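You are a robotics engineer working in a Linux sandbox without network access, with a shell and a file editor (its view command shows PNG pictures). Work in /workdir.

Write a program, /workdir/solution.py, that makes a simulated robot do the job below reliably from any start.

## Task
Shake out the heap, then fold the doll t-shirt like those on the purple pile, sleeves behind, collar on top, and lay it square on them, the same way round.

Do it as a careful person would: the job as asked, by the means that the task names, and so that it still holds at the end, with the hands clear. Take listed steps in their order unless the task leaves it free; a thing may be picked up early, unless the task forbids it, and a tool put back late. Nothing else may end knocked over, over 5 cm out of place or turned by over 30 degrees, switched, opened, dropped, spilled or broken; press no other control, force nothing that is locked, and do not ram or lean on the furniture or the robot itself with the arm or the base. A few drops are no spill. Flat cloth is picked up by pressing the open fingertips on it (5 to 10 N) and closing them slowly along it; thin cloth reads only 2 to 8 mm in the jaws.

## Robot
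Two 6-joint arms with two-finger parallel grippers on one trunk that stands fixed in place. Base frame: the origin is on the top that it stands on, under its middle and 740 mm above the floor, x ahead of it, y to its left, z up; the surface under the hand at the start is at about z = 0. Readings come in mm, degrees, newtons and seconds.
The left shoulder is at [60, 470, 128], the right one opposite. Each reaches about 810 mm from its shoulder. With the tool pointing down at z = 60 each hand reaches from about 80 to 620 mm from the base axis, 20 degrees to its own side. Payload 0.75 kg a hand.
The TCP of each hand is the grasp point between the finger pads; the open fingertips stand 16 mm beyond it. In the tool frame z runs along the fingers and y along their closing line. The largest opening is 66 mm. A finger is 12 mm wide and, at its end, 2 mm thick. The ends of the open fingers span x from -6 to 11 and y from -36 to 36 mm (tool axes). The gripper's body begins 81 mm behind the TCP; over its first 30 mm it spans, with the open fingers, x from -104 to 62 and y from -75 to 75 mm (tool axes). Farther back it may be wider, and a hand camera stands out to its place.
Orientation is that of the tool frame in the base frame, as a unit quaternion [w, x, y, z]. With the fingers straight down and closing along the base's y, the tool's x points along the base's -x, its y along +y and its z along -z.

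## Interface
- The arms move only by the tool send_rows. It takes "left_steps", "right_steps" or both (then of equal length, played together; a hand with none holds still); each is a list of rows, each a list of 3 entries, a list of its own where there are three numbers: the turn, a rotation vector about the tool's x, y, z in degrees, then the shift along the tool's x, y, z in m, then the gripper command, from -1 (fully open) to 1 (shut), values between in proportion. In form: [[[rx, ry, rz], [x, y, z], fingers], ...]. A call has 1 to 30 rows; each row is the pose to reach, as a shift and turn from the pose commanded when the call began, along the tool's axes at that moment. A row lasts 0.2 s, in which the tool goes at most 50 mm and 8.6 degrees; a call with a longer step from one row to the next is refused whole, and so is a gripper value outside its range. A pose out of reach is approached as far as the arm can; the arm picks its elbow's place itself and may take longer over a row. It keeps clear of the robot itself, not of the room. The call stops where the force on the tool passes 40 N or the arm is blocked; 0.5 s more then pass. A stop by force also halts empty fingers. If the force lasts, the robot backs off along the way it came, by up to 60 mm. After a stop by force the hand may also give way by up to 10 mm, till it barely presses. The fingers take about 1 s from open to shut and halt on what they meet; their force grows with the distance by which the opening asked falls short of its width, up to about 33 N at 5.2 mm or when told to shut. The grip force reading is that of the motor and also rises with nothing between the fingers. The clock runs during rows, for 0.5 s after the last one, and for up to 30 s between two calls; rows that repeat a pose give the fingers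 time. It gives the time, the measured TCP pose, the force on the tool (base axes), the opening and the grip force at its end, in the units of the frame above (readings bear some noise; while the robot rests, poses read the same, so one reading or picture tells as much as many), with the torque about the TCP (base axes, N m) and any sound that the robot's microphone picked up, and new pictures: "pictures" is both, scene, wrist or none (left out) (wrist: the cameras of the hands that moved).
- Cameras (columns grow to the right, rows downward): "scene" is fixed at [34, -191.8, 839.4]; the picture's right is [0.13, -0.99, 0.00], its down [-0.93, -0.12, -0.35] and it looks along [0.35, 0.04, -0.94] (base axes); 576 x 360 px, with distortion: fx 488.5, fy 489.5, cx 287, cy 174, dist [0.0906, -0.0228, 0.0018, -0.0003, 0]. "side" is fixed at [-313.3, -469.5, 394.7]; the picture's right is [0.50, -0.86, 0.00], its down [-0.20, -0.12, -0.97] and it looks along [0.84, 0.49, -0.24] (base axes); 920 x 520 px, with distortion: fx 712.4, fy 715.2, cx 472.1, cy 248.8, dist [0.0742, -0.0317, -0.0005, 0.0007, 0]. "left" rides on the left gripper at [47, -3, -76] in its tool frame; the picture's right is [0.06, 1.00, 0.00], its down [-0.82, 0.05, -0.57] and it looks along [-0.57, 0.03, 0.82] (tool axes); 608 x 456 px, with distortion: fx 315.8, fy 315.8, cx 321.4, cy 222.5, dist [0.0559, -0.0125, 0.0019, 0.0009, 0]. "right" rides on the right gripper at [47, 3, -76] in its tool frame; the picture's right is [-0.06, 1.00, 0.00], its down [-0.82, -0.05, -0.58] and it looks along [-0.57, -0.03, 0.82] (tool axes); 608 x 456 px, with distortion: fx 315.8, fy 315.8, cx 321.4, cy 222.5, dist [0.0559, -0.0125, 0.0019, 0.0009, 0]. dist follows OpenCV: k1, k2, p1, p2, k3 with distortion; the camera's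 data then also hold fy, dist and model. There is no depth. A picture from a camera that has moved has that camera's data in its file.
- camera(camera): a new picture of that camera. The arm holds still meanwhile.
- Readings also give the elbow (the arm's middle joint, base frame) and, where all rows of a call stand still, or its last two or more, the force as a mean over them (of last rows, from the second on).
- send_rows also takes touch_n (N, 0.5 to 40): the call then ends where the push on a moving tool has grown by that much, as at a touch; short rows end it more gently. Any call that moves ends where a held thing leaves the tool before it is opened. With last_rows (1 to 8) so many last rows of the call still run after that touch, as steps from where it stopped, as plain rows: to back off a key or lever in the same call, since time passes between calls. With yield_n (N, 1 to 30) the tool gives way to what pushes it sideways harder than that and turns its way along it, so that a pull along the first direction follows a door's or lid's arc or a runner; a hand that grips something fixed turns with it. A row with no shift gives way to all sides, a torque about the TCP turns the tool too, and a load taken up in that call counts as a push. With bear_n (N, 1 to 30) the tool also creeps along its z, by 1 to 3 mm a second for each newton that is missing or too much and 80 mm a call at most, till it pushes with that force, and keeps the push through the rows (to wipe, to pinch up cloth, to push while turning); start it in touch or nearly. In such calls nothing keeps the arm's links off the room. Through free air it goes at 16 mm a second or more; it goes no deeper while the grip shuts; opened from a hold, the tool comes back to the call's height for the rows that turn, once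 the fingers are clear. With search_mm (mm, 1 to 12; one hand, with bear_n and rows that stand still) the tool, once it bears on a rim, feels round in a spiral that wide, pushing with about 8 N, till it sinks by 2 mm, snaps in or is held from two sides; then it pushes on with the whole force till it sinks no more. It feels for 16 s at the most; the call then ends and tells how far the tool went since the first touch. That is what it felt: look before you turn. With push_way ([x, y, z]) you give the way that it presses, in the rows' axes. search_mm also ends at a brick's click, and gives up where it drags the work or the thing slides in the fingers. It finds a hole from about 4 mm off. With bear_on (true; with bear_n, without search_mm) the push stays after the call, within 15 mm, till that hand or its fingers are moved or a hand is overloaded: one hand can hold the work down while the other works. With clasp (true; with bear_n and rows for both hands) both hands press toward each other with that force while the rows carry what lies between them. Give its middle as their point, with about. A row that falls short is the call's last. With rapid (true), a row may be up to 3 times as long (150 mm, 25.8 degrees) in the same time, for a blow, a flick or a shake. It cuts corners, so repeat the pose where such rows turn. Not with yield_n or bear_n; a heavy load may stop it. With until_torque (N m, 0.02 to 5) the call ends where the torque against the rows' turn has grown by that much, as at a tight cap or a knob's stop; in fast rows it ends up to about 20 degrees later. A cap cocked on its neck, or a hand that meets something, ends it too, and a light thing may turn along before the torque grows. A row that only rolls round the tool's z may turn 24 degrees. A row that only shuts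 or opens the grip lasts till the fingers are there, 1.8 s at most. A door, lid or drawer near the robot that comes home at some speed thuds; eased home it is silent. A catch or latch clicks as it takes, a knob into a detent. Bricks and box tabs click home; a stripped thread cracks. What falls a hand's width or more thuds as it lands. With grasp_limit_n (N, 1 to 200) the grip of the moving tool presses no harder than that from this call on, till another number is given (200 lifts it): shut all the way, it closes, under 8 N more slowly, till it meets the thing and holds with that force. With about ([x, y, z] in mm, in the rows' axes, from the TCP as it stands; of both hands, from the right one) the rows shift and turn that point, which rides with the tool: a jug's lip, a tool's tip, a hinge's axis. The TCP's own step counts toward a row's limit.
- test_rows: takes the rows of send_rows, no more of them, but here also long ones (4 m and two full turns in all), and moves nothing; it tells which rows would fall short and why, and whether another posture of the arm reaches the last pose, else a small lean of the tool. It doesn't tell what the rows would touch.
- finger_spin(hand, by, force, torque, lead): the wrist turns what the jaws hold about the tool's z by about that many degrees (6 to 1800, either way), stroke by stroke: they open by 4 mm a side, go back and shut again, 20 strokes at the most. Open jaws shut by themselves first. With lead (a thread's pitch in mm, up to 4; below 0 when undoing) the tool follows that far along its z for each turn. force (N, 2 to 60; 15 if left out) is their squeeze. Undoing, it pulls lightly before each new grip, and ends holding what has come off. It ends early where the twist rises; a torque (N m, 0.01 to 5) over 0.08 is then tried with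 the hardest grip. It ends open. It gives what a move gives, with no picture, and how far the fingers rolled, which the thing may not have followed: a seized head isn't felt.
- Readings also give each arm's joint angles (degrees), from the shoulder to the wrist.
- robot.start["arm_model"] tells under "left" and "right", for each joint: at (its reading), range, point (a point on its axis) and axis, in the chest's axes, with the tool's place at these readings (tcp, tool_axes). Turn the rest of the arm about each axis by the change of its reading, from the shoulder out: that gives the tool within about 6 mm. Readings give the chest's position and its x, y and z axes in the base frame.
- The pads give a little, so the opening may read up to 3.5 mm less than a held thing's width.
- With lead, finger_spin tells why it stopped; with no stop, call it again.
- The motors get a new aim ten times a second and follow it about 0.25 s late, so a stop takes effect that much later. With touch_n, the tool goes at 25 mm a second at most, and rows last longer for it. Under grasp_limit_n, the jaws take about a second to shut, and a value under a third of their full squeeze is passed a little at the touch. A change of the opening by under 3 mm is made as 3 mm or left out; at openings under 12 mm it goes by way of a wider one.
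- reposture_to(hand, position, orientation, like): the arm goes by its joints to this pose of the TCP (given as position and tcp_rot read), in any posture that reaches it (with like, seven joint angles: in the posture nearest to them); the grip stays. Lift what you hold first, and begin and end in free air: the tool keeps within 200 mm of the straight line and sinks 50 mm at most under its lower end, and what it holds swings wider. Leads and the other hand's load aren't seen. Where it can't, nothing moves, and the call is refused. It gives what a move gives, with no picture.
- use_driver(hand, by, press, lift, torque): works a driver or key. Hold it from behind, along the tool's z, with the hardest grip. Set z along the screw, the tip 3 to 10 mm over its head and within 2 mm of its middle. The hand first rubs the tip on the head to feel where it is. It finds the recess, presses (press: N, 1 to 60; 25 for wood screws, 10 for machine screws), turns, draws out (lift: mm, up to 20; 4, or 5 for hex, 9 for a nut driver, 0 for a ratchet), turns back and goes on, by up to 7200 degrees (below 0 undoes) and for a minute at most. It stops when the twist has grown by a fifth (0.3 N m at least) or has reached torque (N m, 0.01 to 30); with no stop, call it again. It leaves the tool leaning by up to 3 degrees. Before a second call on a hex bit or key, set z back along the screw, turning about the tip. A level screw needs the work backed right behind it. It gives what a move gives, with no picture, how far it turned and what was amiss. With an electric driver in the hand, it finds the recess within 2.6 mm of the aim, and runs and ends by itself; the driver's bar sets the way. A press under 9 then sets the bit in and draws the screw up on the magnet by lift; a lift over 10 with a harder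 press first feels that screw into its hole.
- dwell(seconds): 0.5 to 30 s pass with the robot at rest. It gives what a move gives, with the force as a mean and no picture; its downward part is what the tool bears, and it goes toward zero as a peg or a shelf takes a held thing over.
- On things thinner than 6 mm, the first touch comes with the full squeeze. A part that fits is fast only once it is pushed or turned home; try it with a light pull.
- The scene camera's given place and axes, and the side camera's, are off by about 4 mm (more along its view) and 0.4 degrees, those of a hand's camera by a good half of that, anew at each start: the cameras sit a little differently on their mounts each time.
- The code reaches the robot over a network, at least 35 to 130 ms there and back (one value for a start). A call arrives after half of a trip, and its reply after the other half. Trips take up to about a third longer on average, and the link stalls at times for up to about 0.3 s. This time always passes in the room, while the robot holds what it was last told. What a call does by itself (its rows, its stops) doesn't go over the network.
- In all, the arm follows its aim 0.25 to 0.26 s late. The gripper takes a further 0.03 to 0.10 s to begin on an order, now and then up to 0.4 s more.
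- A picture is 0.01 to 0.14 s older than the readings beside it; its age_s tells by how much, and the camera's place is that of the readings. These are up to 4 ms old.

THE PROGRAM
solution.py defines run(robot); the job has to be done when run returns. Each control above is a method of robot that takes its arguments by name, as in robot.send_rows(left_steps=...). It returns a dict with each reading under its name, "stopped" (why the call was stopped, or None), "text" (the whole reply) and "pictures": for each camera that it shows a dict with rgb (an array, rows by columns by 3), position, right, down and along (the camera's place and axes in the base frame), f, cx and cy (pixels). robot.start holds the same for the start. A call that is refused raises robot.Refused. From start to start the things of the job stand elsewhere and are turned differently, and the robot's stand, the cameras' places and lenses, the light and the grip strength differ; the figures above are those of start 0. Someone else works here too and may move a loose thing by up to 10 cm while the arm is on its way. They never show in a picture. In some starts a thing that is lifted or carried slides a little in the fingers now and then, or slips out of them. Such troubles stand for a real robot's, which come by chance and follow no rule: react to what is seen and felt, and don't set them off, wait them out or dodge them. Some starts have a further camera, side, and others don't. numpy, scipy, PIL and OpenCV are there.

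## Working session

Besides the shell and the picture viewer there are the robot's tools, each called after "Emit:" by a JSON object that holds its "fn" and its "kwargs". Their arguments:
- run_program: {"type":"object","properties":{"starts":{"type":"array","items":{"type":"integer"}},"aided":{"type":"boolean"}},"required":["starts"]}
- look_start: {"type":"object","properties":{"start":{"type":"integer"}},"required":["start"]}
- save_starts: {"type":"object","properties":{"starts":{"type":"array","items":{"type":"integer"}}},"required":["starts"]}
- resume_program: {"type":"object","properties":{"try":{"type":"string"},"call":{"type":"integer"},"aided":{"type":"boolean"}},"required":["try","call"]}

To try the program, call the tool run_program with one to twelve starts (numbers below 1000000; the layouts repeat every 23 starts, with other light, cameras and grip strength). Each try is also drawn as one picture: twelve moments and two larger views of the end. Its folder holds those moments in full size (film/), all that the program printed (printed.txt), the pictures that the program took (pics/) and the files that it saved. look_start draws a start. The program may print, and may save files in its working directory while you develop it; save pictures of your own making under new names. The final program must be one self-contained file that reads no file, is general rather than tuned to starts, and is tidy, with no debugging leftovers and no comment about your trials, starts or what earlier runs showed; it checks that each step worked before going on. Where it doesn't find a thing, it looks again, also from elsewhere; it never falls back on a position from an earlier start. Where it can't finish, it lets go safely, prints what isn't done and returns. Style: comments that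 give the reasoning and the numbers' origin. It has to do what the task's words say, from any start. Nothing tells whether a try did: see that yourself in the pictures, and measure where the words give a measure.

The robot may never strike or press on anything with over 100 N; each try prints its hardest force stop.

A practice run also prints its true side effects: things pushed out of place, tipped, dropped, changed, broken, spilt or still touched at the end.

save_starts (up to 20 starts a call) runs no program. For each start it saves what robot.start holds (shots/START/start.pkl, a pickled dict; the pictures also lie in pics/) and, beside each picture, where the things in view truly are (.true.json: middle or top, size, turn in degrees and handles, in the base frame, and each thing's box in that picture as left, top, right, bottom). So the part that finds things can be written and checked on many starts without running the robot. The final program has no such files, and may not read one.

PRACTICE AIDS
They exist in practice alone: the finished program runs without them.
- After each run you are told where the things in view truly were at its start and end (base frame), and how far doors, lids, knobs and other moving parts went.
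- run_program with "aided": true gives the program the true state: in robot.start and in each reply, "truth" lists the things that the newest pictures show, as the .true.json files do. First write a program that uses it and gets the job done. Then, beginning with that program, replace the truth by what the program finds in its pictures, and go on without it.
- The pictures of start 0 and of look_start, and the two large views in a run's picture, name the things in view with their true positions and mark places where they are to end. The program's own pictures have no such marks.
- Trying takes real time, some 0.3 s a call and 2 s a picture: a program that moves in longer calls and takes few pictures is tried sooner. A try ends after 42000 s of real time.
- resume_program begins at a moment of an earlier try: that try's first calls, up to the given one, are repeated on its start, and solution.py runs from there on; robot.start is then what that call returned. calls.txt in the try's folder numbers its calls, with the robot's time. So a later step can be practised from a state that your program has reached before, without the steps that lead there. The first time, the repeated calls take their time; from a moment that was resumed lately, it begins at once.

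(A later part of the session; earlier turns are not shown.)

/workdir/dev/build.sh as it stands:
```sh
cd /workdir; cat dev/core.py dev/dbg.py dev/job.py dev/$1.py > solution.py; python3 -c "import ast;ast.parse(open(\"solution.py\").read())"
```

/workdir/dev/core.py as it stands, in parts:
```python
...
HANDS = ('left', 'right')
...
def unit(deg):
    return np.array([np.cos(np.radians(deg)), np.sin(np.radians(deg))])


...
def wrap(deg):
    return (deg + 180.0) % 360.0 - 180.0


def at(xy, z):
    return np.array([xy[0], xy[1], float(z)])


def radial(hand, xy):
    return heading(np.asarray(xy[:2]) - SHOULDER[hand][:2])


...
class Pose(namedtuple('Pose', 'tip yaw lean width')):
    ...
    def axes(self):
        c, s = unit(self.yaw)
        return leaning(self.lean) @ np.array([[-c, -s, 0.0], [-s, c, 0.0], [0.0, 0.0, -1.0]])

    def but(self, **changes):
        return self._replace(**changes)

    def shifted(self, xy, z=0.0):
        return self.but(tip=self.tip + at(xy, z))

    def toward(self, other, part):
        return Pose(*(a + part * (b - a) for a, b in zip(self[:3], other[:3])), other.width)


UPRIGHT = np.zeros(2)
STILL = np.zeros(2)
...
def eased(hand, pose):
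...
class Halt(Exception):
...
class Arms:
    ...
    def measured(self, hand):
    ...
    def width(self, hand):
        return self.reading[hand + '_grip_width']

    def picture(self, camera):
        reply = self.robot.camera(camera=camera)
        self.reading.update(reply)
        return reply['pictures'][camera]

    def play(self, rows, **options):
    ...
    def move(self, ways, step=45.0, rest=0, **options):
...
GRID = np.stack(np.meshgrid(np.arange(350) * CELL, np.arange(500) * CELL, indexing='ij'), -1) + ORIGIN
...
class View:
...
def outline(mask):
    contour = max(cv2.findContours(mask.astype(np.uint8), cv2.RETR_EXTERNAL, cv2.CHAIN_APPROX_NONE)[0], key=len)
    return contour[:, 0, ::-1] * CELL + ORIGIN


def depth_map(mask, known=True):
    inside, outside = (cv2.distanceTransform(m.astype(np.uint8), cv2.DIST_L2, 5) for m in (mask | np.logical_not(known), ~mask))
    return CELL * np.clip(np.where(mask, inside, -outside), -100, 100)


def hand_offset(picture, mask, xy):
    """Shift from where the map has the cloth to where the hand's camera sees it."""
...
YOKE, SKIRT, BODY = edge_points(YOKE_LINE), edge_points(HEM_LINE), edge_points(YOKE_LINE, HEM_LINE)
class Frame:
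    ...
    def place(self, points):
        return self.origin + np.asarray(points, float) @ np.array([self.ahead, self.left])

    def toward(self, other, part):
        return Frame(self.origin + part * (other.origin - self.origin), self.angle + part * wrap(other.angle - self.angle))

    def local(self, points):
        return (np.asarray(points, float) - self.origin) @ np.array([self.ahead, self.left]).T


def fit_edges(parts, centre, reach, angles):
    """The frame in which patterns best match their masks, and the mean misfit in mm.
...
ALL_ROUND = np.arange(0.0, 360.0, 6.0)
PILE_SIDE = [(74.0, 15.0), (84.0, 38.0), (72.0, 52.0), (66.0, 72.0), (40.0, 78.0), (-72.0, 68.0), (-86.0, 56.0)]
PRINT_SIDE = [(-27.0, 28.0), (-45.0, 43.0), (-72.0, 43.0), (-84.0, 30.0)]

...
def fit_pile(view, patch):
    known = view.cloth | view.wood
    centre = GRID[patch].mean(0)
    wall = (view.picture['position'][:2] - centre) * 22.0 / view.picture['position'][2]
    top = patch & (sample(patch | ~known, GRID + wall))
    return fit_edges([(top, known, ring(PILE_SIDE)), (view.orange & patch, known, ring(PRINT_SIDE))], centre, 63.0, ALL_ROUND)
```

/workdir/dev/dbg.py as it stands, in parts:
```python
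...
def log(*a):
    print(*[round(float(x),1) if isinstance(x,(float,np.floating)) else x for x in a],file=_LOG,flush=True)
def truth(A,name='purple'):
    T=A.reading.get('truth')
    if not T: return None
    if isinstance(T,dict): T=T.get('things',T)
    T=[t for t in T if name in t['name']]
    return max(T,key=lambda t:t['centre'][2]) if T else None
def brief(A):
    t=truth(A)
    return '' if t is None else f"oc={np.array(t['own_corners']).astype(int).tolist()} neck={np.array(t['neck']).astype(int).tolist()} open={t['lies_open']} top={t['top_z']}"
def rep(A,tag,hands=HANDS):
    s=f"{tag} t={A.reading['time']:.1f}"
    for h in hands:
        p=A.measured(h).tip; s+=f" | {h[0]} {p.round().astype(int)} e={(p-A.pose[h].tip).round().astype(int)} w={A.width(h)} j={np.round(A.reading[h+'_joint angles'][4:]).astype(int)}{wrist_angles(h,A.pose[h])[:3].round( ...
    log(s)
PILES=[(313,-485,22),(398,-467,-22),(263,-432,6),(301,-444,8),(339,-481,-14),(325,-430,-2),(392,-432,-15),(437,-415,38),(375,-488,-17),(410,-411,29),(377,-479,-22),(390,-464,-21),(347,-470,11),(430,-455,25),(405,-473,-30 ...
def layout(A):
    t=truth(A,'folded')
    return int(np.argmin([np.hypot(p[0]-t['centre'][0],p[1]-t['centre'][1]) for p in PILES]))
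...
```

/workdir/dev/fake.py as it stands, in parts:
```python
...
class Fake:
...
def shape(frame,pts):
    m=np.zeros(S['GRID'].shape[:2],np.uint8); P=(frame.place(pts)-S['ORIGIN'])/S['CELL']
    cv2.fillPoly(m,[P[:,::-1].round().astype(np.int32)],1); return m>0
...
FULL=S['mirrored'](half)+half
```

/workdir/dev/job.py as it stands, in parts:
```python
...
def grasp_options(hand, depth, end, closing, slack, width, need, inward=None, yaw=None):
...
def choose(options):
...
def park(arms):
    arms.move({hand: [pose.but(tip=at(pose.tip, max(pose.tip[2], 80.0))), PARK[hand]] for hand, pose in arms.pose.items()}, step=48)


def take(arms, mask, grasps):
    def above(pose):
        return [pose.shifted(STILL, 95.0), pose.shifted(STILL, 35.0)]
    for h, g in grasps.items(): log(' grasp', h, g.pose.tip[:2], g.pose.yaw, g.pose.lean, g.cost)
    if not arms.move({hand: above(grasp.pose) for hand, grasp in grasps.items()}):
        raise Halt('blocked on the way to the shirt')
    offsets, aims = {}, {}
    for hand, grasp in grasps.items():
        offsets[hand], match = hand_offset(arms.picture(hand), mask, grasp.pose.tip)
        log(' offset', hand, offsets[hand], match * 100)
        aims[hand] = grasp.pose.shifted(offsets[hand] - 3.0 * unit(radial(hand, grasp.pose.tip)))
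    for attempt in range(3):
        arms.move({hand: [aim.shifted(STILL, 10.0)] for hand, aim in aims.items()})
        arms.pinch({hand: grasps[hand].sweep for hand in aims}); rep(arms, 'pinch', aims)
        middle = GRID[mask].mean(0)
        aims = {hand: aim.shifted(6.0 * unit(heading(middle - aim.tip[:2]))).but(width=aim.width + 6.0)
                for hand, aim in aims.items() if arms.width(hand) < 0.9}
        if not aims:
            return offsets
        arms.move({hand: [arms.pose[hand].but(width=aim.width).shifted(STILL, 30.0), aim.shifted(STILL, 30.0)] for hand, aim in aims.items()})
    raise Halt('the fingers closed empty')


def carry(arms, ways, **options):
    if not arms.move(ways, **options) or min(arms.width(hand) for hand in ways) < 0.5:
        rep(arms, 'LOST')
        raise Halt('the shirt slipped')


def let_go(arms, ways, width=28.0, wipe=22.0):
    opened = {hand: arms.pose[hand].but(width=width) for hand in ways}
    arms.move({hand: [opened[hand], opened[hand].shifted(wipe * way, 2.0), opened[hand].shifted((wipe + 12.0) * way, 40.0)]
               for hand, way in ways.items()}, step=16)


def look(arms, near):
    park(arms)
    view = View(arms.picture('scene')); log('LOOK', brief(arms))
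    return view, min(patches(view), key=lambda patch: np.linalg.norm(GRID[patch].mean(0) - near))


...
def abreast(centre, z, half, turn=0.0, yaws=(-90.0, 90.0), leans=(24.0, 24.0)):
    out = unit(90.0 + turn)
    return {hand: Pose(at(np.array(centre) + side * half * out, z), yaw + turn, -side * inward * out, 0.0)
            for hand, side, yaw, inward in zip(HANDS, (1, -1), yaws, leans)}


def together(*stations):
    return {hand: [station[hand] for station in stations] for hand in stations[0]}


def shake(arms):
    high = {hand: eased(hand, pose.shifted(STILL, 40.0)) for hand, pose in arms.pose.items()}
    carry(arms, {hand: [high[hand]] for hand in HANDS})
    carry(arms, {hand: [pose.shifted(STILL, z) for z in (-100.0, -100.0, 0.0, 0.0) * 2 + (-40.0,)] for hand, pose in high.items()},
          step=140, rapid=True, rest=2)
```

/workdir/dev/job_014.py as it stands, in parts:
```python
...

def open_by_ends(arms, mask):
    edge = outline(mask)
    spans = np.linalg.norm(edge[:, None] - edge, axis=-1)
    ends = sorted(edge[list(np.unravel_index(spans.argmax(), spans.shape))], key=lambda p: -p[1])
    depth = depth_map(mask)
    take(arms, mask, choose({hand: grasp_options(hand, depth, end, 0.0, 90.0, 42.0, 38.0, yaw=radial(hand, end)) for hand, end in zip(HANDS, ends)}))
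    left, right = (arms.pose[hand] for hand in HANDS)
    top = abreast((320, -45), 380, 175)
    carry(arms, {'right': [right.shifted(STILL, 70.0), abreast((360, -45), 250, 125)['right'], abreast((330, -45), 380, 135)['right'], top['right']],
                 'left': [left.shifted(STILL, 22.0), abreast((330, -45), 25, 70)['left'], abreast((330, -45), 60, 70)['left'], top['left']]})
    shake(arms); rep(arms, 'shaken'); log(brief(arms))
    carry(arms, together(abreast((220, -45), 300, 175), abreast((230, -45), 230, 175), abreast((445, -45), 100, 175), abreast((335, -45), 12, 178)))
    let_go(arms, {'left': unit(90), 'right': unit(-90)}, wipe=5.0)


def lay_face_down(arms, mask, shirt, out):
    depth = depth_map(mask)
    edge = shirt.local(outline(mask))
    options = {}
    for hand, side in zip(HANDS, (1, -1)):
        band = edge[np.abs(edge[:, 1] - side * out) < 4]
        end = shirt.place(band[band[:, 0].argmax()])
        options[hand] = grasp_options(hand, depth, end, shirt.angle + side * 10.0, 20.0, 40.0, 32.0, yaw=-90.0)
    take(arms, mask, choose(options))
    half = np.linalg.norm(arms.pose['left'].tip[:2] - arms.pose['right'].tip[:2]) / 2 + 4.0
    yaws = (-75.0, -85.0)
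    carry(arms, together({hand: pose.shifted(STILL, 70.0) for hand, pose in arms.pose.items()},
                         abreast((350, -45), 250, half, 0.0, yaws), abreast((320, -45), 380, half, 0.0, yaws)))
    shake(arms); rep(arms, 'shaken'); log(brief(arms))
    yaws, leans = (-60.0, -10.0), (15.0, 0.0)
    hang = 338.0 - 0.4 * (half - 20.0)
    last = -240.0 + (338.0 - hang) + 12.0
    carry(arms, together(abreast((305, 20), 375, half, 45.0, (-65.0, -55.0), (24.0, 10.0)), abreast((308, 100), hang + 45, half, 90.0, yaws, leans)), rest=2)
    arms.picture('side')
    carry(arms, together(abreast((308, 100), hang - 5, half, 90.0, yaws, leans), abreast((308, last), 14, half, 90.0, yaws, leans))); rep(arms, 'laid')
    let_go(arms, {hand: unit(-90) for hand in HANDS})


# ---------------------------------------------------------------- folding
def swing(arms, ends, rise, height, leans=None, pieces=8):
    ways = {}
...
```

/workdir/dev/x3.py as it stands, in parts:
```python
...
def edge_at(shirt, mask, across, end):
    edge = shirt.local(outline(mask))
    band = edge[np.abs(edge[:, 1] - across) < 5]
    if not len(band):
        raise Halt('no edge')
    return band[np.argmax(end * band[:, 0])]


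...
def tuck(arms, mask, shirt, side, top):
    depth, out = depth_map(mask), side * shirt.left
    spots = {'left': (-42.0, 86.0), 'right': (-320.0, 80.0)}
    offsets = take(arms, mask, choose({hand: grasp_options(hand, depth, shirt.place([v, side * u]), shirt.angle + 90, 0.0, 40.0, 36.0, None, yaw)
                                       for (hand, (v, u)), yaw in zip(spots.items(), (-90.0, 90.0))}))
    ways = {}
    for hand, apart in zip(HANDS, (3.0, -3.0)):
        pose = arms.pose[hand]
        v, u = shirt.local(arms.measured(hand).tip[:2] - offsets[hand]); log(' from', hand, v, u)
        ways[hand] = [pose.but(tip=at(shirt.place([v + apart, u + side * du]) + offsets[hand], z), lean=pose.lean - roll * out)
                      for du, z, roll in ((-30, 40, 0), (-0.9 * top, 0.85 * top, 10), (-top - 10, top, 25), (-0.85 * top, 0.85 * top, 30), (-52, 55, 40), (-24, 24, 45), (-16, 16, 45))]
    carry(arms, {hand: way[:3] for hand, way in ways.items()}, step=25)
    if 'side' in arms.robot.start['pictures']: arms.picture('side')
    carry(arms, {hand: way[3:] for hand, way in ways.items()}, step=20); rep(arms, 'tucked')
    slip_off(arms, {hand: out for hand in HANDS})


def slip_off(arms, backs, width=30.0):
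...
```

View /workdir/view/a.png

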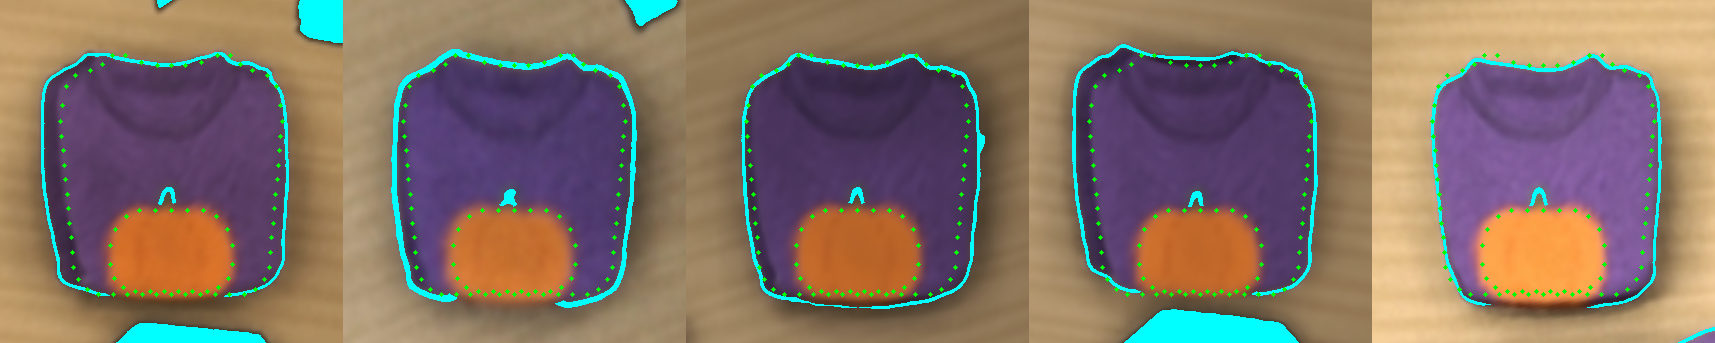

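```bash
cd /workdir; python3 - <<'E'
s=open('/workdir/dev/core.py').read()
s=s.replace("(40.0, 78.0), (-72.0, 68.0), (-86.0, 56.0)]","(40.0, 80.0), (-66.0, 73.0), (-86.0, 59.0)]").replace("[(-27.0, 28.0), (-45.0, 43.0), (-72.0, 43.0), (-84.0, 30.0)]","[(-25.0, 28.0), (-45.0, 46.0), (-72.0, 46.0), (-86.0, 32.0)]")
s+='''

def fit_shirt(view, patch, pattern, angles=ALL_ROUND):
    cells = GRID[patch]
    return fit_edges([(patch, view.cloth | view.wood, pattern)], (cells.min(0) + cells.max(0)) / 2, 168.0 if pattern is not BODY else 70.0, angles)


def fit_box(patch, angle):
    """The frame in the middle of the tightest box near this direction, and the box's length and width."""
    edge = outline(patch)
    spans = {a: np.percentile(Frame(STILL, a).local(edge), (4, 96), axis=0) for a in angle + np.arange(-25.0, 25.1, 1.0)}
    angle = min(spans, key=lambda a: np.prod(spans[a][1] - spans[a][0]))
    return Frame(Frame(STILL, angle).place(spans[angle].mean(0)), angle), spans[angle][1] - spans[angle][0]
'''
open('/workdir/dev/core.py','w').write(s)
s=open('/workdir/dev/job.py').read()
s=s.replace("""def look(arms, near):
    park(arms)
    view = View(arms.picture('scene')); log""","""def look(arms, near, height=3.0):
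    park(arms)
    view = View(arms.picture('scene'), height); log""")
s=s.replace("aims[hand] = grasp.pose.shifted(offsets[hand] - 3.0 * unit(radial(hand, grasp.pose.tip)))","aims[hand] = grasp.pose.shifted(offsets[hand] - 3.0 * unit(radial(hand, grasp.pose.tip)) - 0.12 * grasp.pose.lean)")
s=s.replace("def take(arms, mask, grasps):","def take(arms, mask, grasps, height=0.0):").replace("[aim.shifted(STILL, 10.0)]","[aim.shifted(STILL, 10.0 + height)]").replace("pose.shifted(STILL, 35.0)]\n    for h","pose.shifted(STILL, 35.0 + height)]\n    for h")
open('/workdir/dev/job.py','w').write(s)
x=open('/workdir/dev/x3.py').read()
keep=lambda name:x[x.index('def '+name):x.index('\n\n\n',x.index('def '+name))+3]
open('/workdir/dev/x7.py','w').write(keep('edge_at')+keep('slip_off')+'''
def open_by_ends(arms, mask):
    edge = outline(mask)
    spans = np.linalg.norm(edge[:, None] - edge, axis=-1)
    ends = sorted(edge[list(np.unravel_index(spans.argmax(), spans.shape))], key=lambda p: -p[1])
    depth = depth_map(mask)
    take(arms, mask, choose({hand: grasp_options(hand, depth, end, 0.0, 90.0, 42.0, 38.0, yaw=radial(hand, end)) for hand, end in zip(HANDS, ends)}))
    left, right = (arms.pose[hand] for hand in HANDS)
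    top = abreast((320, -45), 380, 172)
    carry(arms, {'right': [right.shifted(STILL, 70.0), abreast((360, -45), 250, 125)['right'], abreast((330, -45), 380, 125)['right'], top['right']],
                 'left': [left.shifted(STILL, 22.0), abreast((330, -45), 25, 70)['left'], abreast((330, -45), 115, 75)['left'], top['left']]})
    shake(arms); rep(arms, 'shaken')
    carry(arms, together(*[abreast((x, -45), z, half) for x, z, half in ((245, 300, 172), (250, 230, 172), (455, 100, 172), (352, 12, 176))]))
    let_go(arms, {'left': unit(90.0), 'right': unit(-90.0)}, wipe=5.0)


def smooth(arms, mask, shirt):
    length = -edge_at(shirt, mask, 0.0, -1)[0]; log('length', length)
    slack = 325.0 - length
    poses = {'right': Pose(at(shirt.place([-17.0, 0.0]), 0.0), shirt.angle, UPRIGHT, 62.0),
             'left': Pose(at(shirt.place([25.0 - length, 0.0]), 0.0), shirt.angle - 90.0, np.array([0.0, -12.0]), 24.0)}
    arms.move({hand: [pose.shifted(STILL, 95.0), pose.shifted(STILL, 35.0)] for hand, pose in poses.items()})
    offset, match = hand_offset(arms.picture('right'), mask, poses['right'].tip); log(' offset', offset, match * 100)
    arms.move({'right': [poses['right'].shifted(offset, 10.0)], 'left': [poses['left'].shifted(STILL, 10.0)]})
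    parts = [0.0] * 5 + list(np.linspace(0.0, 1.0, 9)[1:]) + [1.0]
    arms.play({hand: [eased(hand, arms.pose[hand].shifted(part * share * slack * shirt.ahead)) for part in parts]
               for hand, share in (('right', 0.5), ('left', -0.5))}, bear_n=5.0); rep(arms, 'smoothed')


def lay_by_shoulders(arms, mask, shirt, goal, out=120.0):
    depth = depth_map(mask)
    take(arms, mask, choose({hand: grasp_options(hand, depth, shirt.place(edge_at(shirt, mask, side * out, 1)), shirt.angle + side * 10.0, 20.0, 40.0, 32.0, -shirt.ahead, shirt.angle - 90.0)
                             for hand, side in zip(HANDS, (1, -1))}))
    half = np.linalg.norm(arms.pose['left'].tip[:2] - arms.pose['right'].tip[:2]) / 2 + 4.0
    yaws, turn = (-80.0, -95.0), goal.angle + 180.0
    carry(arms, together({hand: pose.shifted(STILL, 70.0) for hand, pose in arms.pose.items()},
                         abreast((370, -45), 250, half, 0.0, yaws), abreast((330, -45), 380, half, 0.0, yaws)))
    shake(arms); rep(arms, 'shaken')
    hang = 338.0 - 0.4 * (half - 20.0) - 28.0
    way = [abreast((325, -45 + 90 * part), 375 - 30 * part, half, part * turn, yaws, (20.0, 10.0)) for part in (0.33, 0.67)]
    way += [abreast(goal.place([v, 0]), z, half, turn, yaws, leans) for v, z, leans in
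            ((-310, hang + 45, (10.0, 0.0)), (-310, hang - 5, (10.0, 0.0)), (hang - 338 + 2, 14, (10.0, 0.0)))]
    carry(arms, together(*way)); rep(arms, 'laid')
    let_go(arms, {hand: goal.ahead for hand in HANDS}, 36.0, 8.0)


def fold_side(arms, mask, shirt, side):
    edge, depth, inward = shirt.local(outline(mask)), depth_map(mask), -side * shirt.left
    upper = edge[edge[:, 0] > -190]
    sleeve, corner = upper[np.argmax(side * upper[:, 1])], edge[np.argmax(side * edge[:, 1] - edge[:, 0])]
    log('sleeve', sleeve, 'corner', corner)
    offsets = take(arms, mask, choose({
        'right': grasp_options('right', depth, shirt.place(sleeve), shirt.angle + 90, 10.0, 42.0, 34.0, inward, 90.0),
        'left': grasp_options('left', depth, shirt.place(corner + [6, 0]), shirt.angle + 90, 0.0, 40.0, 32.0, inward, -90.0)}))
    ways = {}
    for hand, line in (('right', 79.0), ('left', 70.0)):
        v, u = shirt.local(arms.measured(hand).tip[:2] - offsets[hand]); log(' from', hand, v, u)
        r = side * u - line
        pose = arms.pose[hand]
        ways[hand] = [pose.but(tip=at(shirt.place([v, side * (line + du)]) + offsets[hand], z), lean=pose.lean - roll * inward)
                      for du, z, roll in ((0.85 * r, 0.5 * r + 8, 5), (0.35 * r, 0.9 * r + 14, 20), (-0.3 * r - 8, 0.9 * r + 22, 40), (-r, 45, 50), (20 - r, 26, 48))]
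    carry(arms, ways, step=25); rep(arms, 'swung')
    wipe_off(arms, {hand: inward for hand in HANDS})


def wipe_off(arms, onward, width=46.0):
    ways = {}
    for hand, way in onward.items():
        pose = arms.pose[hand]
        upper = pose.axes[:, 1] * np.sign(pose.axes[2, 1])
        opened = pose.but(tip=pose.tip + 0.55 * width * abs(upper[2]) * upper, width=width)
        ways[hand] = [opened, opened.shifted(35 * way, 8), opened.shifted(45 * way, 45)]
    arms.move(ways, step=12)


def fold_in_half(arms, mask, shirt):
    edge, depth = shirt.local(outline(mask)), depth_map(mask)
    hem = np.median(edge[edge[:, 0] < edge[:, 0].min() + 15][:, 0]); log('strip', edge.min(0), edge.max(0), hem)
    options = {}
    for hand, side in zip(HANDS, (-1, 1)):
        options[hand] = grasp_options(hand, depth, shirt.place(edge_at(shirt, mask, side * 64.0, 1)), shirt.angle + side * 15.0, 20.0, 44.0, 34.0, -shirt.ahead, shirt.angle + 90.0)
    offsets = take(arms, mask, choose(options), 8.0)
    ways = {}
    for hand in HANDS:
        pose = arms.pose[hand]
        v, u = shirt.local(arms.measured(hand).tip[:2] - offsets[hand]); log(' from', hand, v, u)
        end = hem - 12.0 + (edge[:, 0].max() - v)
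        line, r = (v + end) / 2, (v - end) / 2
        skew = wrap(pose.yaw - shirt.angle - 90.0)
        last = {'left': 30.0 * shirt.ahead + 15.0 * shirt.left, 'right': -10.0 * shirt.ahead - 10.0 * shirt.left}[hand]
        ways[hand] = [Pose(at(shirt.place([line + dv * r, 1.04 * u]) + offsets[hand], z), pose.yaw - 2 * part * skew, pose.lean + part * (last - pose.lean), 0.0)
                      for dv, z, part in ((0.9, 45, 0.0), (0.5, 0.85 * r, 0.2), (-0.05, 1.1 * r, 0.5), (-0.6, 0.85 * r, 0.8), (-0.95, 60, 1.0), (-1.0, 32, 1.0))]
    carry(arms, {hand: way[:3] for hand, way in ways.items()}, step=25); snap(arms)
    carry(arms, {hand: way[3:] for hand, way in ways.items()}, step=25); rep(arms, 'halved'); snap(arms)
    wipe_off(arms, {hand: -shirt.ahead for hand in HANDS}, 40.0)


def snap(arms):
    if 'side' in arms.robot.start['pictures']: arms.picture('side')


def slide_pile(arms, pile, goal, top, force):
    def on(f, z): return eased('right', Pose(at(f.origin, z), f.angle, UPRIGHT, 66.0))
    count = int(max(np.linalg.norm(goal.origin - pile.origin) / 16.0, abs(wrap(goal.angle - pile.angle)) / 4.0)) + 1
    arms.move({'right': [on(pile, top + 90.0), on(pile, top + 10.0)]})
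    arms.play({'right': [on(pile, top + 10.0)] * 7}, bear_n=force); rep(arms, 'pressed', ['right']); z = arms.pose['right'].tip[2]
    arms.play({'right': [on(pile.toward(goal, part), z) for part in list(np.arange(1, count + 1) / count) + [1.0]]}, bear_n=force); rep(arms, 'slid', ['right'])
    arms.move({'right': [on(goal, top + 80.0)]})


def piles(arms):
    T=arms.reading.get('truth',[]); T=T.get('things',T) if isinstance(T,dict) else T
    log('PILES',[(t['centre'],t['yaw']+90) for t in T if 'folded' in t['name']])


def drag_onto(arms, mask, packet, size, pile):
    depth = depth_map(mask)
    offsets = take(arms, mask, choose({hand: grasp_options(hand, depth, packet.place(edge_at(packet, mask, side * (size[1] / 2 - 24.0), -1)), packet.angle, 10.0, 54.0, 36.0, packet.ahead, packet.angle - 90.0)
                                       for hand, side in zip(HANDS, (1, -1))}), 22.0)
    start = dict(arms.pose)
    grips = {hand: packet.local(arms.measured(hand).tip[:2] - offsets[hand]) * [1.0, 1.05] for hand in HANDS}; log(' grips', grips)

    def station(part, z):
        turn = part * wrap(pile.angle - packet.angle)
        chord = pile.origin - packet.origin
        frame = packet.toward(pile, part)
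        turning = np.array([unit(turn), unit(turn + 90.0)])
        return {hand: Pose(at(frame.place(grips[hand]) + offsets[hand], z), pose.yaw + turn, pose.lean @ turning, 0.0) for hand, pose in start.items()}
    carry(arms, together(station(0.03, 50), station(0.1, 82), station(0.5, 82)), step=20); rep(arms, 'half'); snap(arms)
    carry(arms, together(station(0.88, 78), station(1.0, 62)), step=20, rest=1); rep(arms, 'dragged'); snap(arms); arms.picture('scene')
    slip_off(arms, {hand: -0.3 * pile.ahead for hand in HANDS}, 44.0)


def run(robot):
    arms = Arms(robot); n = layout(arms); log('layout', n)
    spread = (Frame((315.0, -232.0), -90.0), Frame((300.0, -228.0), -102.0))[n % 2]
    home = Frame(PILES[n][:2], PILES[n][2])
    try:
        view, mask = look(arms, truth(arms)['centre'][:2])
        open_by_ends(arms, mask)
        for step in (smooth, lambda *a: lay_by_shoulders(*a, spread)):
            view, mask = look(arms, (340, -45))
            shirt, misfit = fit_shirt(view, mask, YOKE, np.arange(-30.0, 31.0, 6.0)); log('yoke', shirt.origin, shirt.angle, misfit)
            if misfit > 5: raise Halt('no yoke')
            step(arms, mask, shirt)
        view, mask = look(arms, (315, -70))
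        shirt, misfit = fit_shirt(view, mask, BODY); log('body', shirt.origin, shirt.angle, misfit)
        if misfit > 6: raise Halt('not flat')
        for side in (1, -1):
            fold_side(arms, mask, shirt, side)
            view, mask = look(arms, (315, -70), 8.0)
        fold_in_half(arms, mask, shirt)
        view, mask = look(arms, (330, 20), 12.0)
        packet, size = fit_box(mask, shirt.angle + 180.0); log('packet', packet.origin, packet.angle, size)
        stage = Frame(packet.place([-222.0, 0.0]) - 18.0 * packet.left * 0, packet.angle - 22.0)
        slide_pile(arms, home, stage, 40.0, 14.0)
        view, patch = look(arms, stage.origin, 33.0); piles(arms)
        pile, misfit = fit_pile(view, patch); log('pile', stage.origin, stage.angle, pile.origin, pile.angle, misfit)
        drag_onto(arms, mask, packet, size, pile)
        view, mask = look(arms, stage.origin, 50.0); piles(arms); snap(arms)
        final, size = fit_box(mask, pile.angle); log('final', pile.local(final.origin), wrap(final.angle - pile.angle), size)
        slide_pile(arms, pile, home, 65.0, 12.0)
        arms.move({'right': [Pose(np.array([420.0, -150.0, 200.0]), 45.0, UPRIGHT, 44.0)]}); arms.picture('scene'); log(brief(arms)); piles(arms)
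    except Halt as why:
        print('halt', why); log('HALT', why)
''')
E
sh dev/build.sh x7; cat > dev/f7.py <<'E'
from fake import *
import sys
n=int(sys.argv[1])
R=Fake(n); A=S['Arms'](R); F=S['Frame']; S['hand_offset']=lambda *a:(np.zeros(2),1.); park=lambda:S['park'](A)
park(); v=S['View'](R.start['pictures']['scene']); m=max(S['patches'](v),key=lambda p:S['GRID'][p].mean(0)[1])
S['open_by_ends'](A,m); park()
SH=[(max(a,-215),b) for a,b in FULL]; g=F((445,-70),0)
S['smooth'](A,shape(g,SH),g); park(); g=F((500,-70),0)
f=(F((315.0, -232.0), -90.0), F((300.0, -228.0), -102.0))[n % 2]
S['lay_by_shoulders'](A,shape(g,FULL),g,f); park()
P=S['PILES'][n]; P=F(P[:2],P[2])
for side in (1,-1): S['fold_side'](A,shape(f,FULL),f,side); park()
S['fold_in_half'](A,shape(f,[(0,41),(-28,82),(-338,78),(-338,-78),(-28,-82),(0,-41)]),f); park()
k=F(f.place([-260,0]),f.angle+180); st=F(k.place([-222,0]),k.angle-22)
S['slide_pile'](A,P,st,40.,14.); park()
S['drag_onto'](A,shape(k,[(88,82),(-88,82),(-88,-82),(88,-82)]),k,(176,164),st); park()
S['slide_pile'](A,st,P,65.,12.); park()
print('sim',R.t); print(open('log.txt').read())
E
cd dev; for n in 2 3; do python3 f7.py $n 2>&1 | grep -v "offset\|^pinch" | cut -c1-170; done
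```

```text
Traceback (most recent call last):
  File "/workdir/dev/f7.py", line 13, in <module>
    S['fold_in_half'](A,shape(f,[(0,41),(-28,82),(-338,78),(-338,-78),(-28,-82),(0,-41)]),f); park()
    ~~~~~~~~~~~~~~~~~^^^^^^^^^^^^^^^^^^^^^^^^^^^^^^^^^^^^^^^^^^^^^^^^^^^^^^^^^^^^^^^^^^^^^^^
  File "solution.py", line 627, in fold_in_half
  File "solution.py", line 455, in choose
    raise Halt('the shirt lies out of reach')
Halt: the shirt lies out of reach
sim 156.6
 grasp left [360. -56.] -50.0 [ 12.9 -15.3] 27.8
 grasp right [ 440. -220.] -10.0 [ 4.9 -0.9] 29.8
shaken t=18.8 | l [320 127 387] e=[0 0 7] w=3 j=[ 0 85  0][-18  92  41] | r [ 320 -217  387] e=[0 0 7] w=3 j=[  0 109  21][ 21 105 -50]
length 215.0
smoothed t=34.8 | l [200 -70  10] e=[0 0 7] w=24.0 j=[ 0 85  0][-4 57 18] | r [483 -70  10] e=[0 0 7] w=62.0 j=[  0 109  21][ 0 79 43]
 grasp left [452.  40.] -70.0 [ 1.7 -4.7] 15.6
 grasp right [ 452. -180.] -110.0 [-1.7 -4.7] 19.3
shaken t=52.8 | l [330  64 387] e=[0 0 7] w=3 j=[ 0 85  0][-17  79  29] | r [ 330 -154  387] e=[0 0 7] w=3 j=[  0 109  21][ 19  95 140]
laid t=58.4 | l [ 206 -145   21] e=[0 0 7] w=3 j=[ 0 85  0][ 11  68 -81] | r [ 420 -190   21] e=[0 0 7] w=3 j=[  0 109  21][ 0 63 55]
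sleeve [-75.8 202.7] corner [-338.1  128.5]
 grasp left [480.8  66.1] -102.0 [-2.1 -9.8] 16.4
 grasp right [ 496. -186.] 88.0 [ 0.3 10. ] 23.8
 from right -74.9 160.4
 from left -328.1 93.1
swung t=74.6 | l [434  79  33] e=[0 0 7] w=3 j=[ 0 85  0][53 29  4] | r [ 333 -158   33] e=[0 0 7] w=3 j=[  0 109  21][-67  48  32]
sleeve [ -75.6 -202.1] corner [-338.9 -127.3]
 grasp left [256.8 116.1] -102.0 [-2.1 -9.8] 15.8
 grasp right [ 138. -108.] 68.0 [3.7 9.3] 22.3
 from right -75.9 -162.9
 from left -331.1 -95.8
swung t=91.8 | l [306 109  33] e=[0 0 7] w=3 j=[ 0 85  0][-31 107  62] | r [ 301 -151   33] e=[0 0 7] w=3 j=[  0 109  21][ 38  86 -48]
strip [-338.4  -82.4] [ 1.2 82.8] -337.2
 grasp left [ 256. -194.] -47.0 [ 27.3 -29.3] 24.3
 grasp right [ 356. -216.] 3.0 [-5.  -0.3] 16.9
 from left -47.5 -42.8
 from right -42.4 45.3
   NEAR 14.6 [293.9 -42.4 139.1] [383.7 -61.2 144.7]
   NEAR 15.3 [297.5 -25.4 131.2] [387.4 -43.5 136.5]
halved t=110.8 | l [319  75  39] e=[0 0 7] w=3 j=[ 0 85  0][-36  23 -44] | r [410  61  39] e=[0 0 7] w=3 j=[  0 109  21][15 69 75]
   NEAR 13.0 [323.1  66.   38.6] [412.8  66.9  34.2]
   NEAR 18.1 [332.4 110.   83.6] [422.2 110.9  80. ]
pressed t=120.6 | r [ 301 -444   50] e=[0 0 7] w=66.0 j=[  0 109  21][ 0 54 -2]
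slid t=124.6 | r [ 308 -191   43] e=[0 0 7] w=66.0 j=[  0 109  21][ 0 58 -8]
 grasp left [282. -40.] -12.0 [34.2 -7.3] 13.5
 grasp right [396. -64.] -12.0 [-4.9  1. ] 10.5
 grips {'left': array([-50.4,  65.8]), 'right': array([-55.3, -62. ])}
half t=137.8 | l [ 251 -103   89] e=[0 0 7] w=3 j=[ 0 85  0][ 34  62 -70] | r [ 366 -157   89] e=[0 0 7] w=3 j=[  0 109  21][ 5 74 65]
dragged t=140.0 | l [ 225 -196   69] e=[0 0 7] w=3 j=[ 0 85  0][ 33  54 -63] | r [ 328 -271   69] e=[0 0 7] w=3 j=[  0 109  21][ 5 63 65]
pressed t=150.2 | r [ 308 -191   75] e=[0 0 7] w=66.0 j=[  0 109  21][ 0 64 -8]
slid t=154.2 | r [ 301 -444   68] e=[0 0 7] w=66.0 j=[  0 109  21][ 0 59 -2]
```

```bash
cd /workdir; sed -i 's/side \* 64.0, 1)), shirt.angle + side \* 15.0, 20.0/side * 74.0, 1)), shirt.angle + side * 15.0, 20.0/; s/(Frame((315.0, -232.0), -90.0), Frame((300.0, -228.0), -102.0))/(Frame((295.0, -220.0), -108.0), Frame((300.0, -228.0), -102.0))/' dev/x7.py; sed -i 's/F((315.0, -232.0), -90.0)/F((295.0, -220.0), -108.0)/' dev/f7.py; sh dev/build.sh x7; cd dev; for n in 2 3; do python3 f7.py $n 2>&1 | grep  "NEAR\|ROOM\|STR\|ROLL\|Halt\|halved\|dragged\|from\|laid" | cut -c1-170; done
```

```text
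laid t=58.0 | l [ 210 -128   21] e=[0 0 7] w=3 j=[ 0 86  0][  9  74 -73] | r [ 418 -195   21] e=[0 0 7] w=3 j=[  0 113  35][ 0 62 61]
 from right -74.6 162.5
 from left -331.0 93.3
 from right -73.6 -162.4
 from left -329.7 -97.8
 from left -56.6 -64.0
 from right -49.5 55.3
halved t=110.6 | l [322  79  39] e=[0 0 7] w=3 j=[ 0 86  0][-41  28 -12] | r [442  47  39] e=[0 0 7] w=3 j=[  0 113  35][15 66 78]
dragged t=139.6 | l [ 221 -180   69] e=[0 0 7] w=3 j=[ 0 86  0][ 27  61 -51] | r [ 319 -267   69] e=[0 0 7] w=3 j=[  0 113  35][ 5 62 72]
laid t=58.4 | l [ 206 -145   21] e=[0 0 7] w=3 j=[ 0 85  0][ 11  68 -81] | r [ 420 -190   21] e=[0 0 7] w=3 j=[  0 109  21][ 0 63 55]
 from right -74.9 160.4
 from left -328.1 93.1
 from right -75.9 -162.9
 from left -331.1 -95.8
 from left -54.9 -54.2
 from right -48.3 53.7
halved t=110.8 | l [306  70  39] e=[0 0 7] w=3 j=[ 0 85  0][-35  22 -46] | r [417  54  39] e=[0 0 7] w=3 j=[  0 109  21][15 69 74]
dragged t=139.8 | l [ 225 -196   69] e=[0 0 7] w=3 j=[ 0 85  0][ 33  54 -63] | r [ 328 -271   69] e=[0 0 7] w=3 j=[  0 109  21][ 5 63 65]
```

```bash
cd /workdir; for n in $(seq 0 25); do [ -f shots/$n/pics/000_side.png ] && echo -n "$n "; done; echo
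```

```text
0 1 2 3 4 5 6 7 8 9 10 11 12 13 14 15 16 17 18 19 20 21 22 23 24 25 
```

Emit:
{"fn": "run_program", "kwargs": {"starts": [0,1,2,3,5,10,12,20], "aided": true}}

```text
start 0: the program ran to its end; ended at 113 s after 51 calls; force stops 0; side effects: none; picture: runs/025_start0/film.png
truly, at the start (base frame, mm): purple doll t-shirt middle [400.0, -124.0, 21.0], its own corners (two of the hem, then the upper outer ends) [[365.0, -219.0, 2.0], [409.0, -189.0, 21.0], [513.0, -172.0, 3.0], [336.0, -48.0, 1.0]], the middle of its top edge [491.0, -126.0, 8.0], 26% lying open; scrap tray middle [235.0, 200.0, 11.0], turned -86.0 degrees; blue eye middle [314.0, 317.0, 64.0], turned -90.0 degrees; folded doll t-shirt middle [313.0, -485.0, 30.0], turned -68.0 degrees; folded doll t-shirt middle [319.0, -473.0, 10.0], turned -70.0 degrees
truly, at the end (base frame, mm): purple doll t-shirt middle [333.0, -74.0, 9.0], its own corners (two of the hem, then the upper outer ends) [[258.0, 97.0, 7.0], [391.0, 77.0, 24.0], [322.0, -147.0, 14.0], [325.0, -124.0, 34.0]], the middle of its top edge [306.0, -219.0, 2.0], 55% lying open; blue eye middle [314.0, 317.0, 64.0], turned -90.0 degrees; folded doll t-shirt middle [313.0, -485.0, 30.0], turned -68.0 degrees; folded doll t-shirt middle [319.0, -473.0, 10.0], turned -70.0 degrees; scrap tray middle [235.0, 200.0, 11.0], turned -86.0 degrees; leaflet middle [589.0, 335.0, 133.0], turned -90.0 degrees
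halt the shirt lies out of reach

start 1: the program ran to its end; ended at 76 s after 32 calls; force stops 0; side effects: none; picture: runs/025_start1/film.png
truly, at the start (base frame, mm): purple doll t-shirt middle [340.0, -197.0, 21.0], its own corners (two of the hem, then the upper outer ends) [[264.0, -264.0, 2.0], [317.0, -258.0, 21.0], [416.0, -293.0, 3.0], [320.0, -99.0, 1.0]], the middle of its top edge [419.0, -243.0, 8.0], 27% lying open; folded doll t-shirt middle [398.0, -467.0, 30.0], turned -112.0 degrees; folded doll t-shirt middle [406.0, -472.0, 10.0], turned -114.0 degrees; scrap tray middle [235.0, 200.0, 11.0], turned -86.0 degrees; blue eye middle [314.0, 317.0, 64.0], turned -90.0 degrees; blue eye middle [314.0, 353.0, 64.0], turned -90.0 degrees
truly, at the end (base frame, mm): purple doll t-shirt middle [319.0, -77.0, 7.0], its own corners (two of the hem, then the upper outer ends) [[218.0, 65.0, 2.0], [470.0, 56.0, 4.0], [466.0, -178.0, 1.0], [123.0, -122.0, 16.0]], the middle of its top edge [317.0, -125.0, 6.0], 76% lying open; blue eye middle [314.0, 353.0, 64.0], turned -90.0 degrees; blue eye middle [314.0, 317.0, 64.0], turned -90.0 degrees; folded doll t-shirt middle [398.0, -467.0, 30.0], turned -112.0 degrees; folded doll t-shirt middle [406.0, -472.0, 10.0], turned -114.0 degrees; scrap tray middle [235.0, 200.0, 11.0], turned -86.0 degrees; leaflet middle [589.0, 335.0, 133.0], turned -90.0 degrees
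halt not flat

start 2: the program ran to its end; ended at 70 s after 32 calls; force stops 0; side effects: none; picture: runs/025_start2/film.png
truly, at the start (base frame, mm): purple doll t-shirt middle [373.0, -123.0, 21.0], its own corners (two of the hem, then the upper outer ends) [[324.0, -210.0, 2.0], [371.0, -188.0, 21.0], [477.0, -189.0, 3.0], [323.0, -36.0, 1.0]], the middle of its top edge [463.0, -140.0, 8.0], 27% lying open; blue eye middle [314.0, 353.0, 64.0], turned -90.0 degrees; blue eye middle [314.0, 317.0, 64.0], turned -90.0 degrees; leaflet middle [589.0, 335.0, 133.0], turned -90.0 degrees; folded doll t-shirt middle [263.0, -432.0, 30.0], turned -84.0 degrees; folded doll t-shirt middle [273.0, -425.0, 10.0], turned -86.0 degrees; scrap tray middle [235.0, 200.0, 11.0], turned -86.0 degrees
truly, at the end (base frame, mm): purple doll t-shirt middle [333.0, -70.0, 7.0], its own corners (two of the hem, then the upper outer ends) [[250.0, 80.0, 2.0], [485.0, 43.0, 2.0], [487.0, -198.0, 2.0], [147.0, -74.0, 16.0]], the middle of its top edge [325.0, -120.0, 8.0], 78% lying open; blue eye middle [314.0, 353.0, 64.0], turned -90.0 degrees; blue eye middle [314.0, 317.0, 64.0], turned -90.0 degrees; folded doll t-shirt middle [263.0, -432.0, 30.0], turned -84.0 degrees; folded doll t-shirt middle [273.0, -425.0, 10.0], turned -86.0 degrees; scrap tray middle [235.0, 200.0, 11.0], turned -86.0 degrees; leaflet middle [589.0, 335.0, 133.0], turned -90.0 degrees
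halt not flat

start 3: the program ran to its end; ended at 51 s after 20 calls; force stops 0; side effects: none; picture: runs/025_start3/film.png
truly, at the start (base frame, mm): purple doll t-shirt middle [383.0, -135.0, 21.0], its own corners (two of the hem, then the upper outer ends) [[299.0, -189.0, 2.0], [351.0, -192.0, 21.0], [444.0, -242.0, 3.0], [380.0, -35.0, 1.0]], the middle of its top edge [455.0, -192.0, 8.0], 27% lying open; blue eye middle [314.0, 353.0, 64.0], turned -90.0 degrees; blue eye middle [314.0, 317.0, 64.0], turned -90.0 degrees; leaflet middle [589.0, 335.0, 133.0], turned -90.0 degrees; folded doll t-shirt middle [301.0, -444.0, 30.0], turned -82.0 degrees; folded doll t-shirt middle [311.0, -435.0, 10.0], turned -85.0 degrees; scrap tray middle [235.0, 200.0, 11.0], turned -86.0 degrees
truly, at the end (base frame, mm): purple doll t-shirt middle [350.0, -70.0, 6.0], its own corners (two of the hem, then the upper outer ends) [[215.0, 78.0, 2.0], [180.0, -177.0, 10.0], [400.0, -250.0, 25.0], [377.0, 112.0, 1.0]], the middle of its top edge [492.0, -74.0, 2.0], 84% lying open; blue eye middle [314.0, 353.0, 64.0], turned -90.0 degrees; blue eye middle [314.0, 317.0, 64.0], turned -90.0 degrees; folded doll t-shirt middle [301.0, -444.0, 30.0], turned -82.0 degrees; folded doll t-shirt middle [311.0, -435.0, 10.0], turned -85.0 degrees; scrap tray middle [235.0, 200.0, 11.0], turned -86.0 degrees; leaflet middle [589.0, 335.0, 133.0], turned -90.0 degrees
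halt the shirt lies out of reach

start 5: the program ran to its end; ended at 15 s after 8 calls; force stops 0; side effects: doll tee is still touched; picture: runs/025_start5/film.png
truly, at the start (base frame, mm): purple doll t-shirt middle [311.0, -184.0, 21.0], its own corners (two of the hem, then the upper outer ends) [[251.0, -264.0, 2.0], [301.0, -248.0, 21.0], [406.0, -262.0, 3.0], [272.0, -92.0, 1.0]], the middle of its top edge [398.0, -212.0, 8.0], 27% lying open; blue eye middle [314.0, 353.0, 64.0], turned -90.0 degrees; blue eye middle [314.0, 317.0, 64.0], turned -90.0 degrees; leaflet middle [589.0, 335.0, 133.0], turned -90.0 degrees; folded doll t-shirt middle [325.0, -430.0, 30.0], turned -92.0 degrees; folded doll t-shirt middle [333.0, -429.0, 10.0], turned -95.0 degrees; scrap tray middle [235.0, 200.0, 11.0], turned -86.0 degrees
truly, at the end (base frame, mm): purple doll t-shirt middle [310.0, -143.0, 68.0], its own corners (two of the hem, then the upper outer ends) [[227.0, -190.0, 2.0], [317.0, -210.0, 24.0], [373.0, -198.0, 230.0], [296.0, -48.0, 1.0]], the middle of its top edge [368.0, -219.0, 52.0], 21% lying open; scrap tray middle [235.0, 200.0, 11.0], turned -86.0 degrees; blue eye middle [314.0, 353.0, 64.0], turned -90.0 degrees; folded doll t-shirt middle [325.0, -430.0, 30.0], turned -92.0 degrees; folded doll t-shirt middle [333.0, -429.0, 10.0], turned -95.0 degrees; leaflet middle [589.0, 335.0, 133.0], turned -90.0 degrees
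halt the shirt slipped

start 10: the program ran to its end; ended at 69 s after 32 calls; force stops 0; side effects: none; picture: runs/025_start10/film.png
truly, at the start (base frame, mm): purple doll t-shirt middle [326.0, -125.0, 21.0], its own corners (two of the hem, then the upper outer ends) [[254.0, -195.0, 2.0], [306.0, -188.0, 21.0], [407.0, -218.0, 3.0], [302.0, -28.0, 1.0]], the middle of its top edge [407.0, -167.0, 8.0], 27% lying open; scrap tray middle [235.0, 200.0, 11.0], turned -86.0 degrees; folded doll t-shirt middle [377.0, -479.0, 30.0], turned -112.0 degrees; folded doll t-shirt middle [385.0, -483.0, 10.0], turned -115.0 degrees
truly, at the end (base frame, mm): purple doll t-shirt middle [335.0, -70.0, 6.0], its own corners (two of the hem, then the upper outer ends) [[266.0, 60.0, 9.0], [479.0, 24.0, 2.0], [469.0, -169.0, 1.0], [139.0, -79.0, 20.0]], the middle of its top edge [297.0, -215.0, 2.0], 86% lying open; blue eye middle [314.0, 317.0, 64.0], turned -90.0 degrees; folded doll t-shirt middle [377.0, -479.0, 30.0], turned -112.0 degrees; folded doll t-shirt middle [385.0, -483.0, 10.0], turned -115.0 degrees; scrap tray middle [235.0, 200.0, 11.0], turned -86.0 degrees; leaflet middle [589.0, 335.0, 133.0], turned -90.0 degrees
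halt not flat

start 12: the program ran to its end; ended at 75 s after 32 calls; force stops 0; side effects: none; picture: runs/025_start12/film.png
truly, at the start (base frame, mm): purple doll t-shirt middle [354.0, -100.0, 21.0], its own corners (two of the hem, then the upper outer ends) [[279.0, -167.0, 2.0], [331.0, -162.0, 21.0], [431.0, -196.0, 3.0], [334.0, -2.0, 1.0]], the middle of its top edge [434.0, -145.0, 8.0], 27% lying open; blue eye middle [314.0, 353.0, 64.0], turned -90.0 degrees; blue eye middle [314.0, 317.0, 64.0], turned -90.0 degrees; leaflet middle [589.0, 335.0, 133.0], turned -90.0 degrees; folded doll t-shirt middle [347.0, -470.0, 30.0], turned -79.0 degrees; folded doll t-shirt middle [355.0, -459.0, 10.0], turned -81.0 degrees; scrap tray middle [235.0, 200.0, 11.0], turned -86.0 degrees
truly, at the end (base frame, mm): purple doll t-shirt middle [341.0, -73.0, 7.0], its own corners (two of the hem, then the upper outer ends) [[255.0, 98.0, 5.0], [495.0, 45.0, 2.0], [455.0, -196.0, 1.0], [139.0, -96.0, 13.0]], the middle of its top edge [337.0, -120.0, 6.0], 78% lying open; blue eye middle [314.0, 353.0, 64.0], turned -90.0 degrees; blue eye middle [314.0, 317.0, 64.0], turned -90.0 degrees; folded doll t-shirt middle [347.0, -470.0, 30.0], turned -79.0 degrees; folded doll t-shirt middle [355.0, -459.0, 10.0], turned -81.0 degrees; scrap tray middle [235.0, 200.0, 11.0], turned -86.0 degrees; leaflet middle [589.0, 335.0, 133.0], turned -90.0 degrees
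halt not flat

start 20: the program ran to its end; ended at 70 s after 32 calls; force stops 0; side effects: none; picture: runs/025_start20/film.png
truly, at the start (base frame, mm): purple doll t-shirt middle [371.0, -115.0, 21.0], its own corners (two of the hem, then the upper outer ends) [[328.0, -205.0, 2.0], [374.0, -180.0, 21.0], [479.0, -174.0, 3.0], [316.0, -32.0, 1.0]], the middle of its top edge [462.0, -126.0, 8.0], 27% lying open; folded doll t-shirt middle [371.0, -375.0, 30.0], turned -110.0 degrees; folded doll t-shirt middle [379.0, -380.0, 10.0], turned -113.0 degrees; scrap tray middle [235.0, 200.0, 11.0], turned -86.0 degrees
truly, at the end (base frame, mm): purple doll t-shirt middle [297.0, -91.0, 8.0], its own corners (two of the hem, then the upper outer ends) [[155.0, 39.0, 7.0], [396.0, 60.0, 11.0], [495.0, -183.0, 1.0], [130.0, -89.0, 15.0]], the middle of its top edge [315.0, -118.0, 21.0], 68% lying open; folded doll t-shirt middle [371.0, -375.0, 30.0], turned -110.0 degrees; folded doll t-shirt middle [379.0, -380.0, 10.0], turned -113.0 degrees; scrap tray middle [235.0, 200.0, 11.0], turned -86.0 degrees; leaflet middle [589.0, 335.0, 133.0], turned -90.0 degrees
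halt not flat
```

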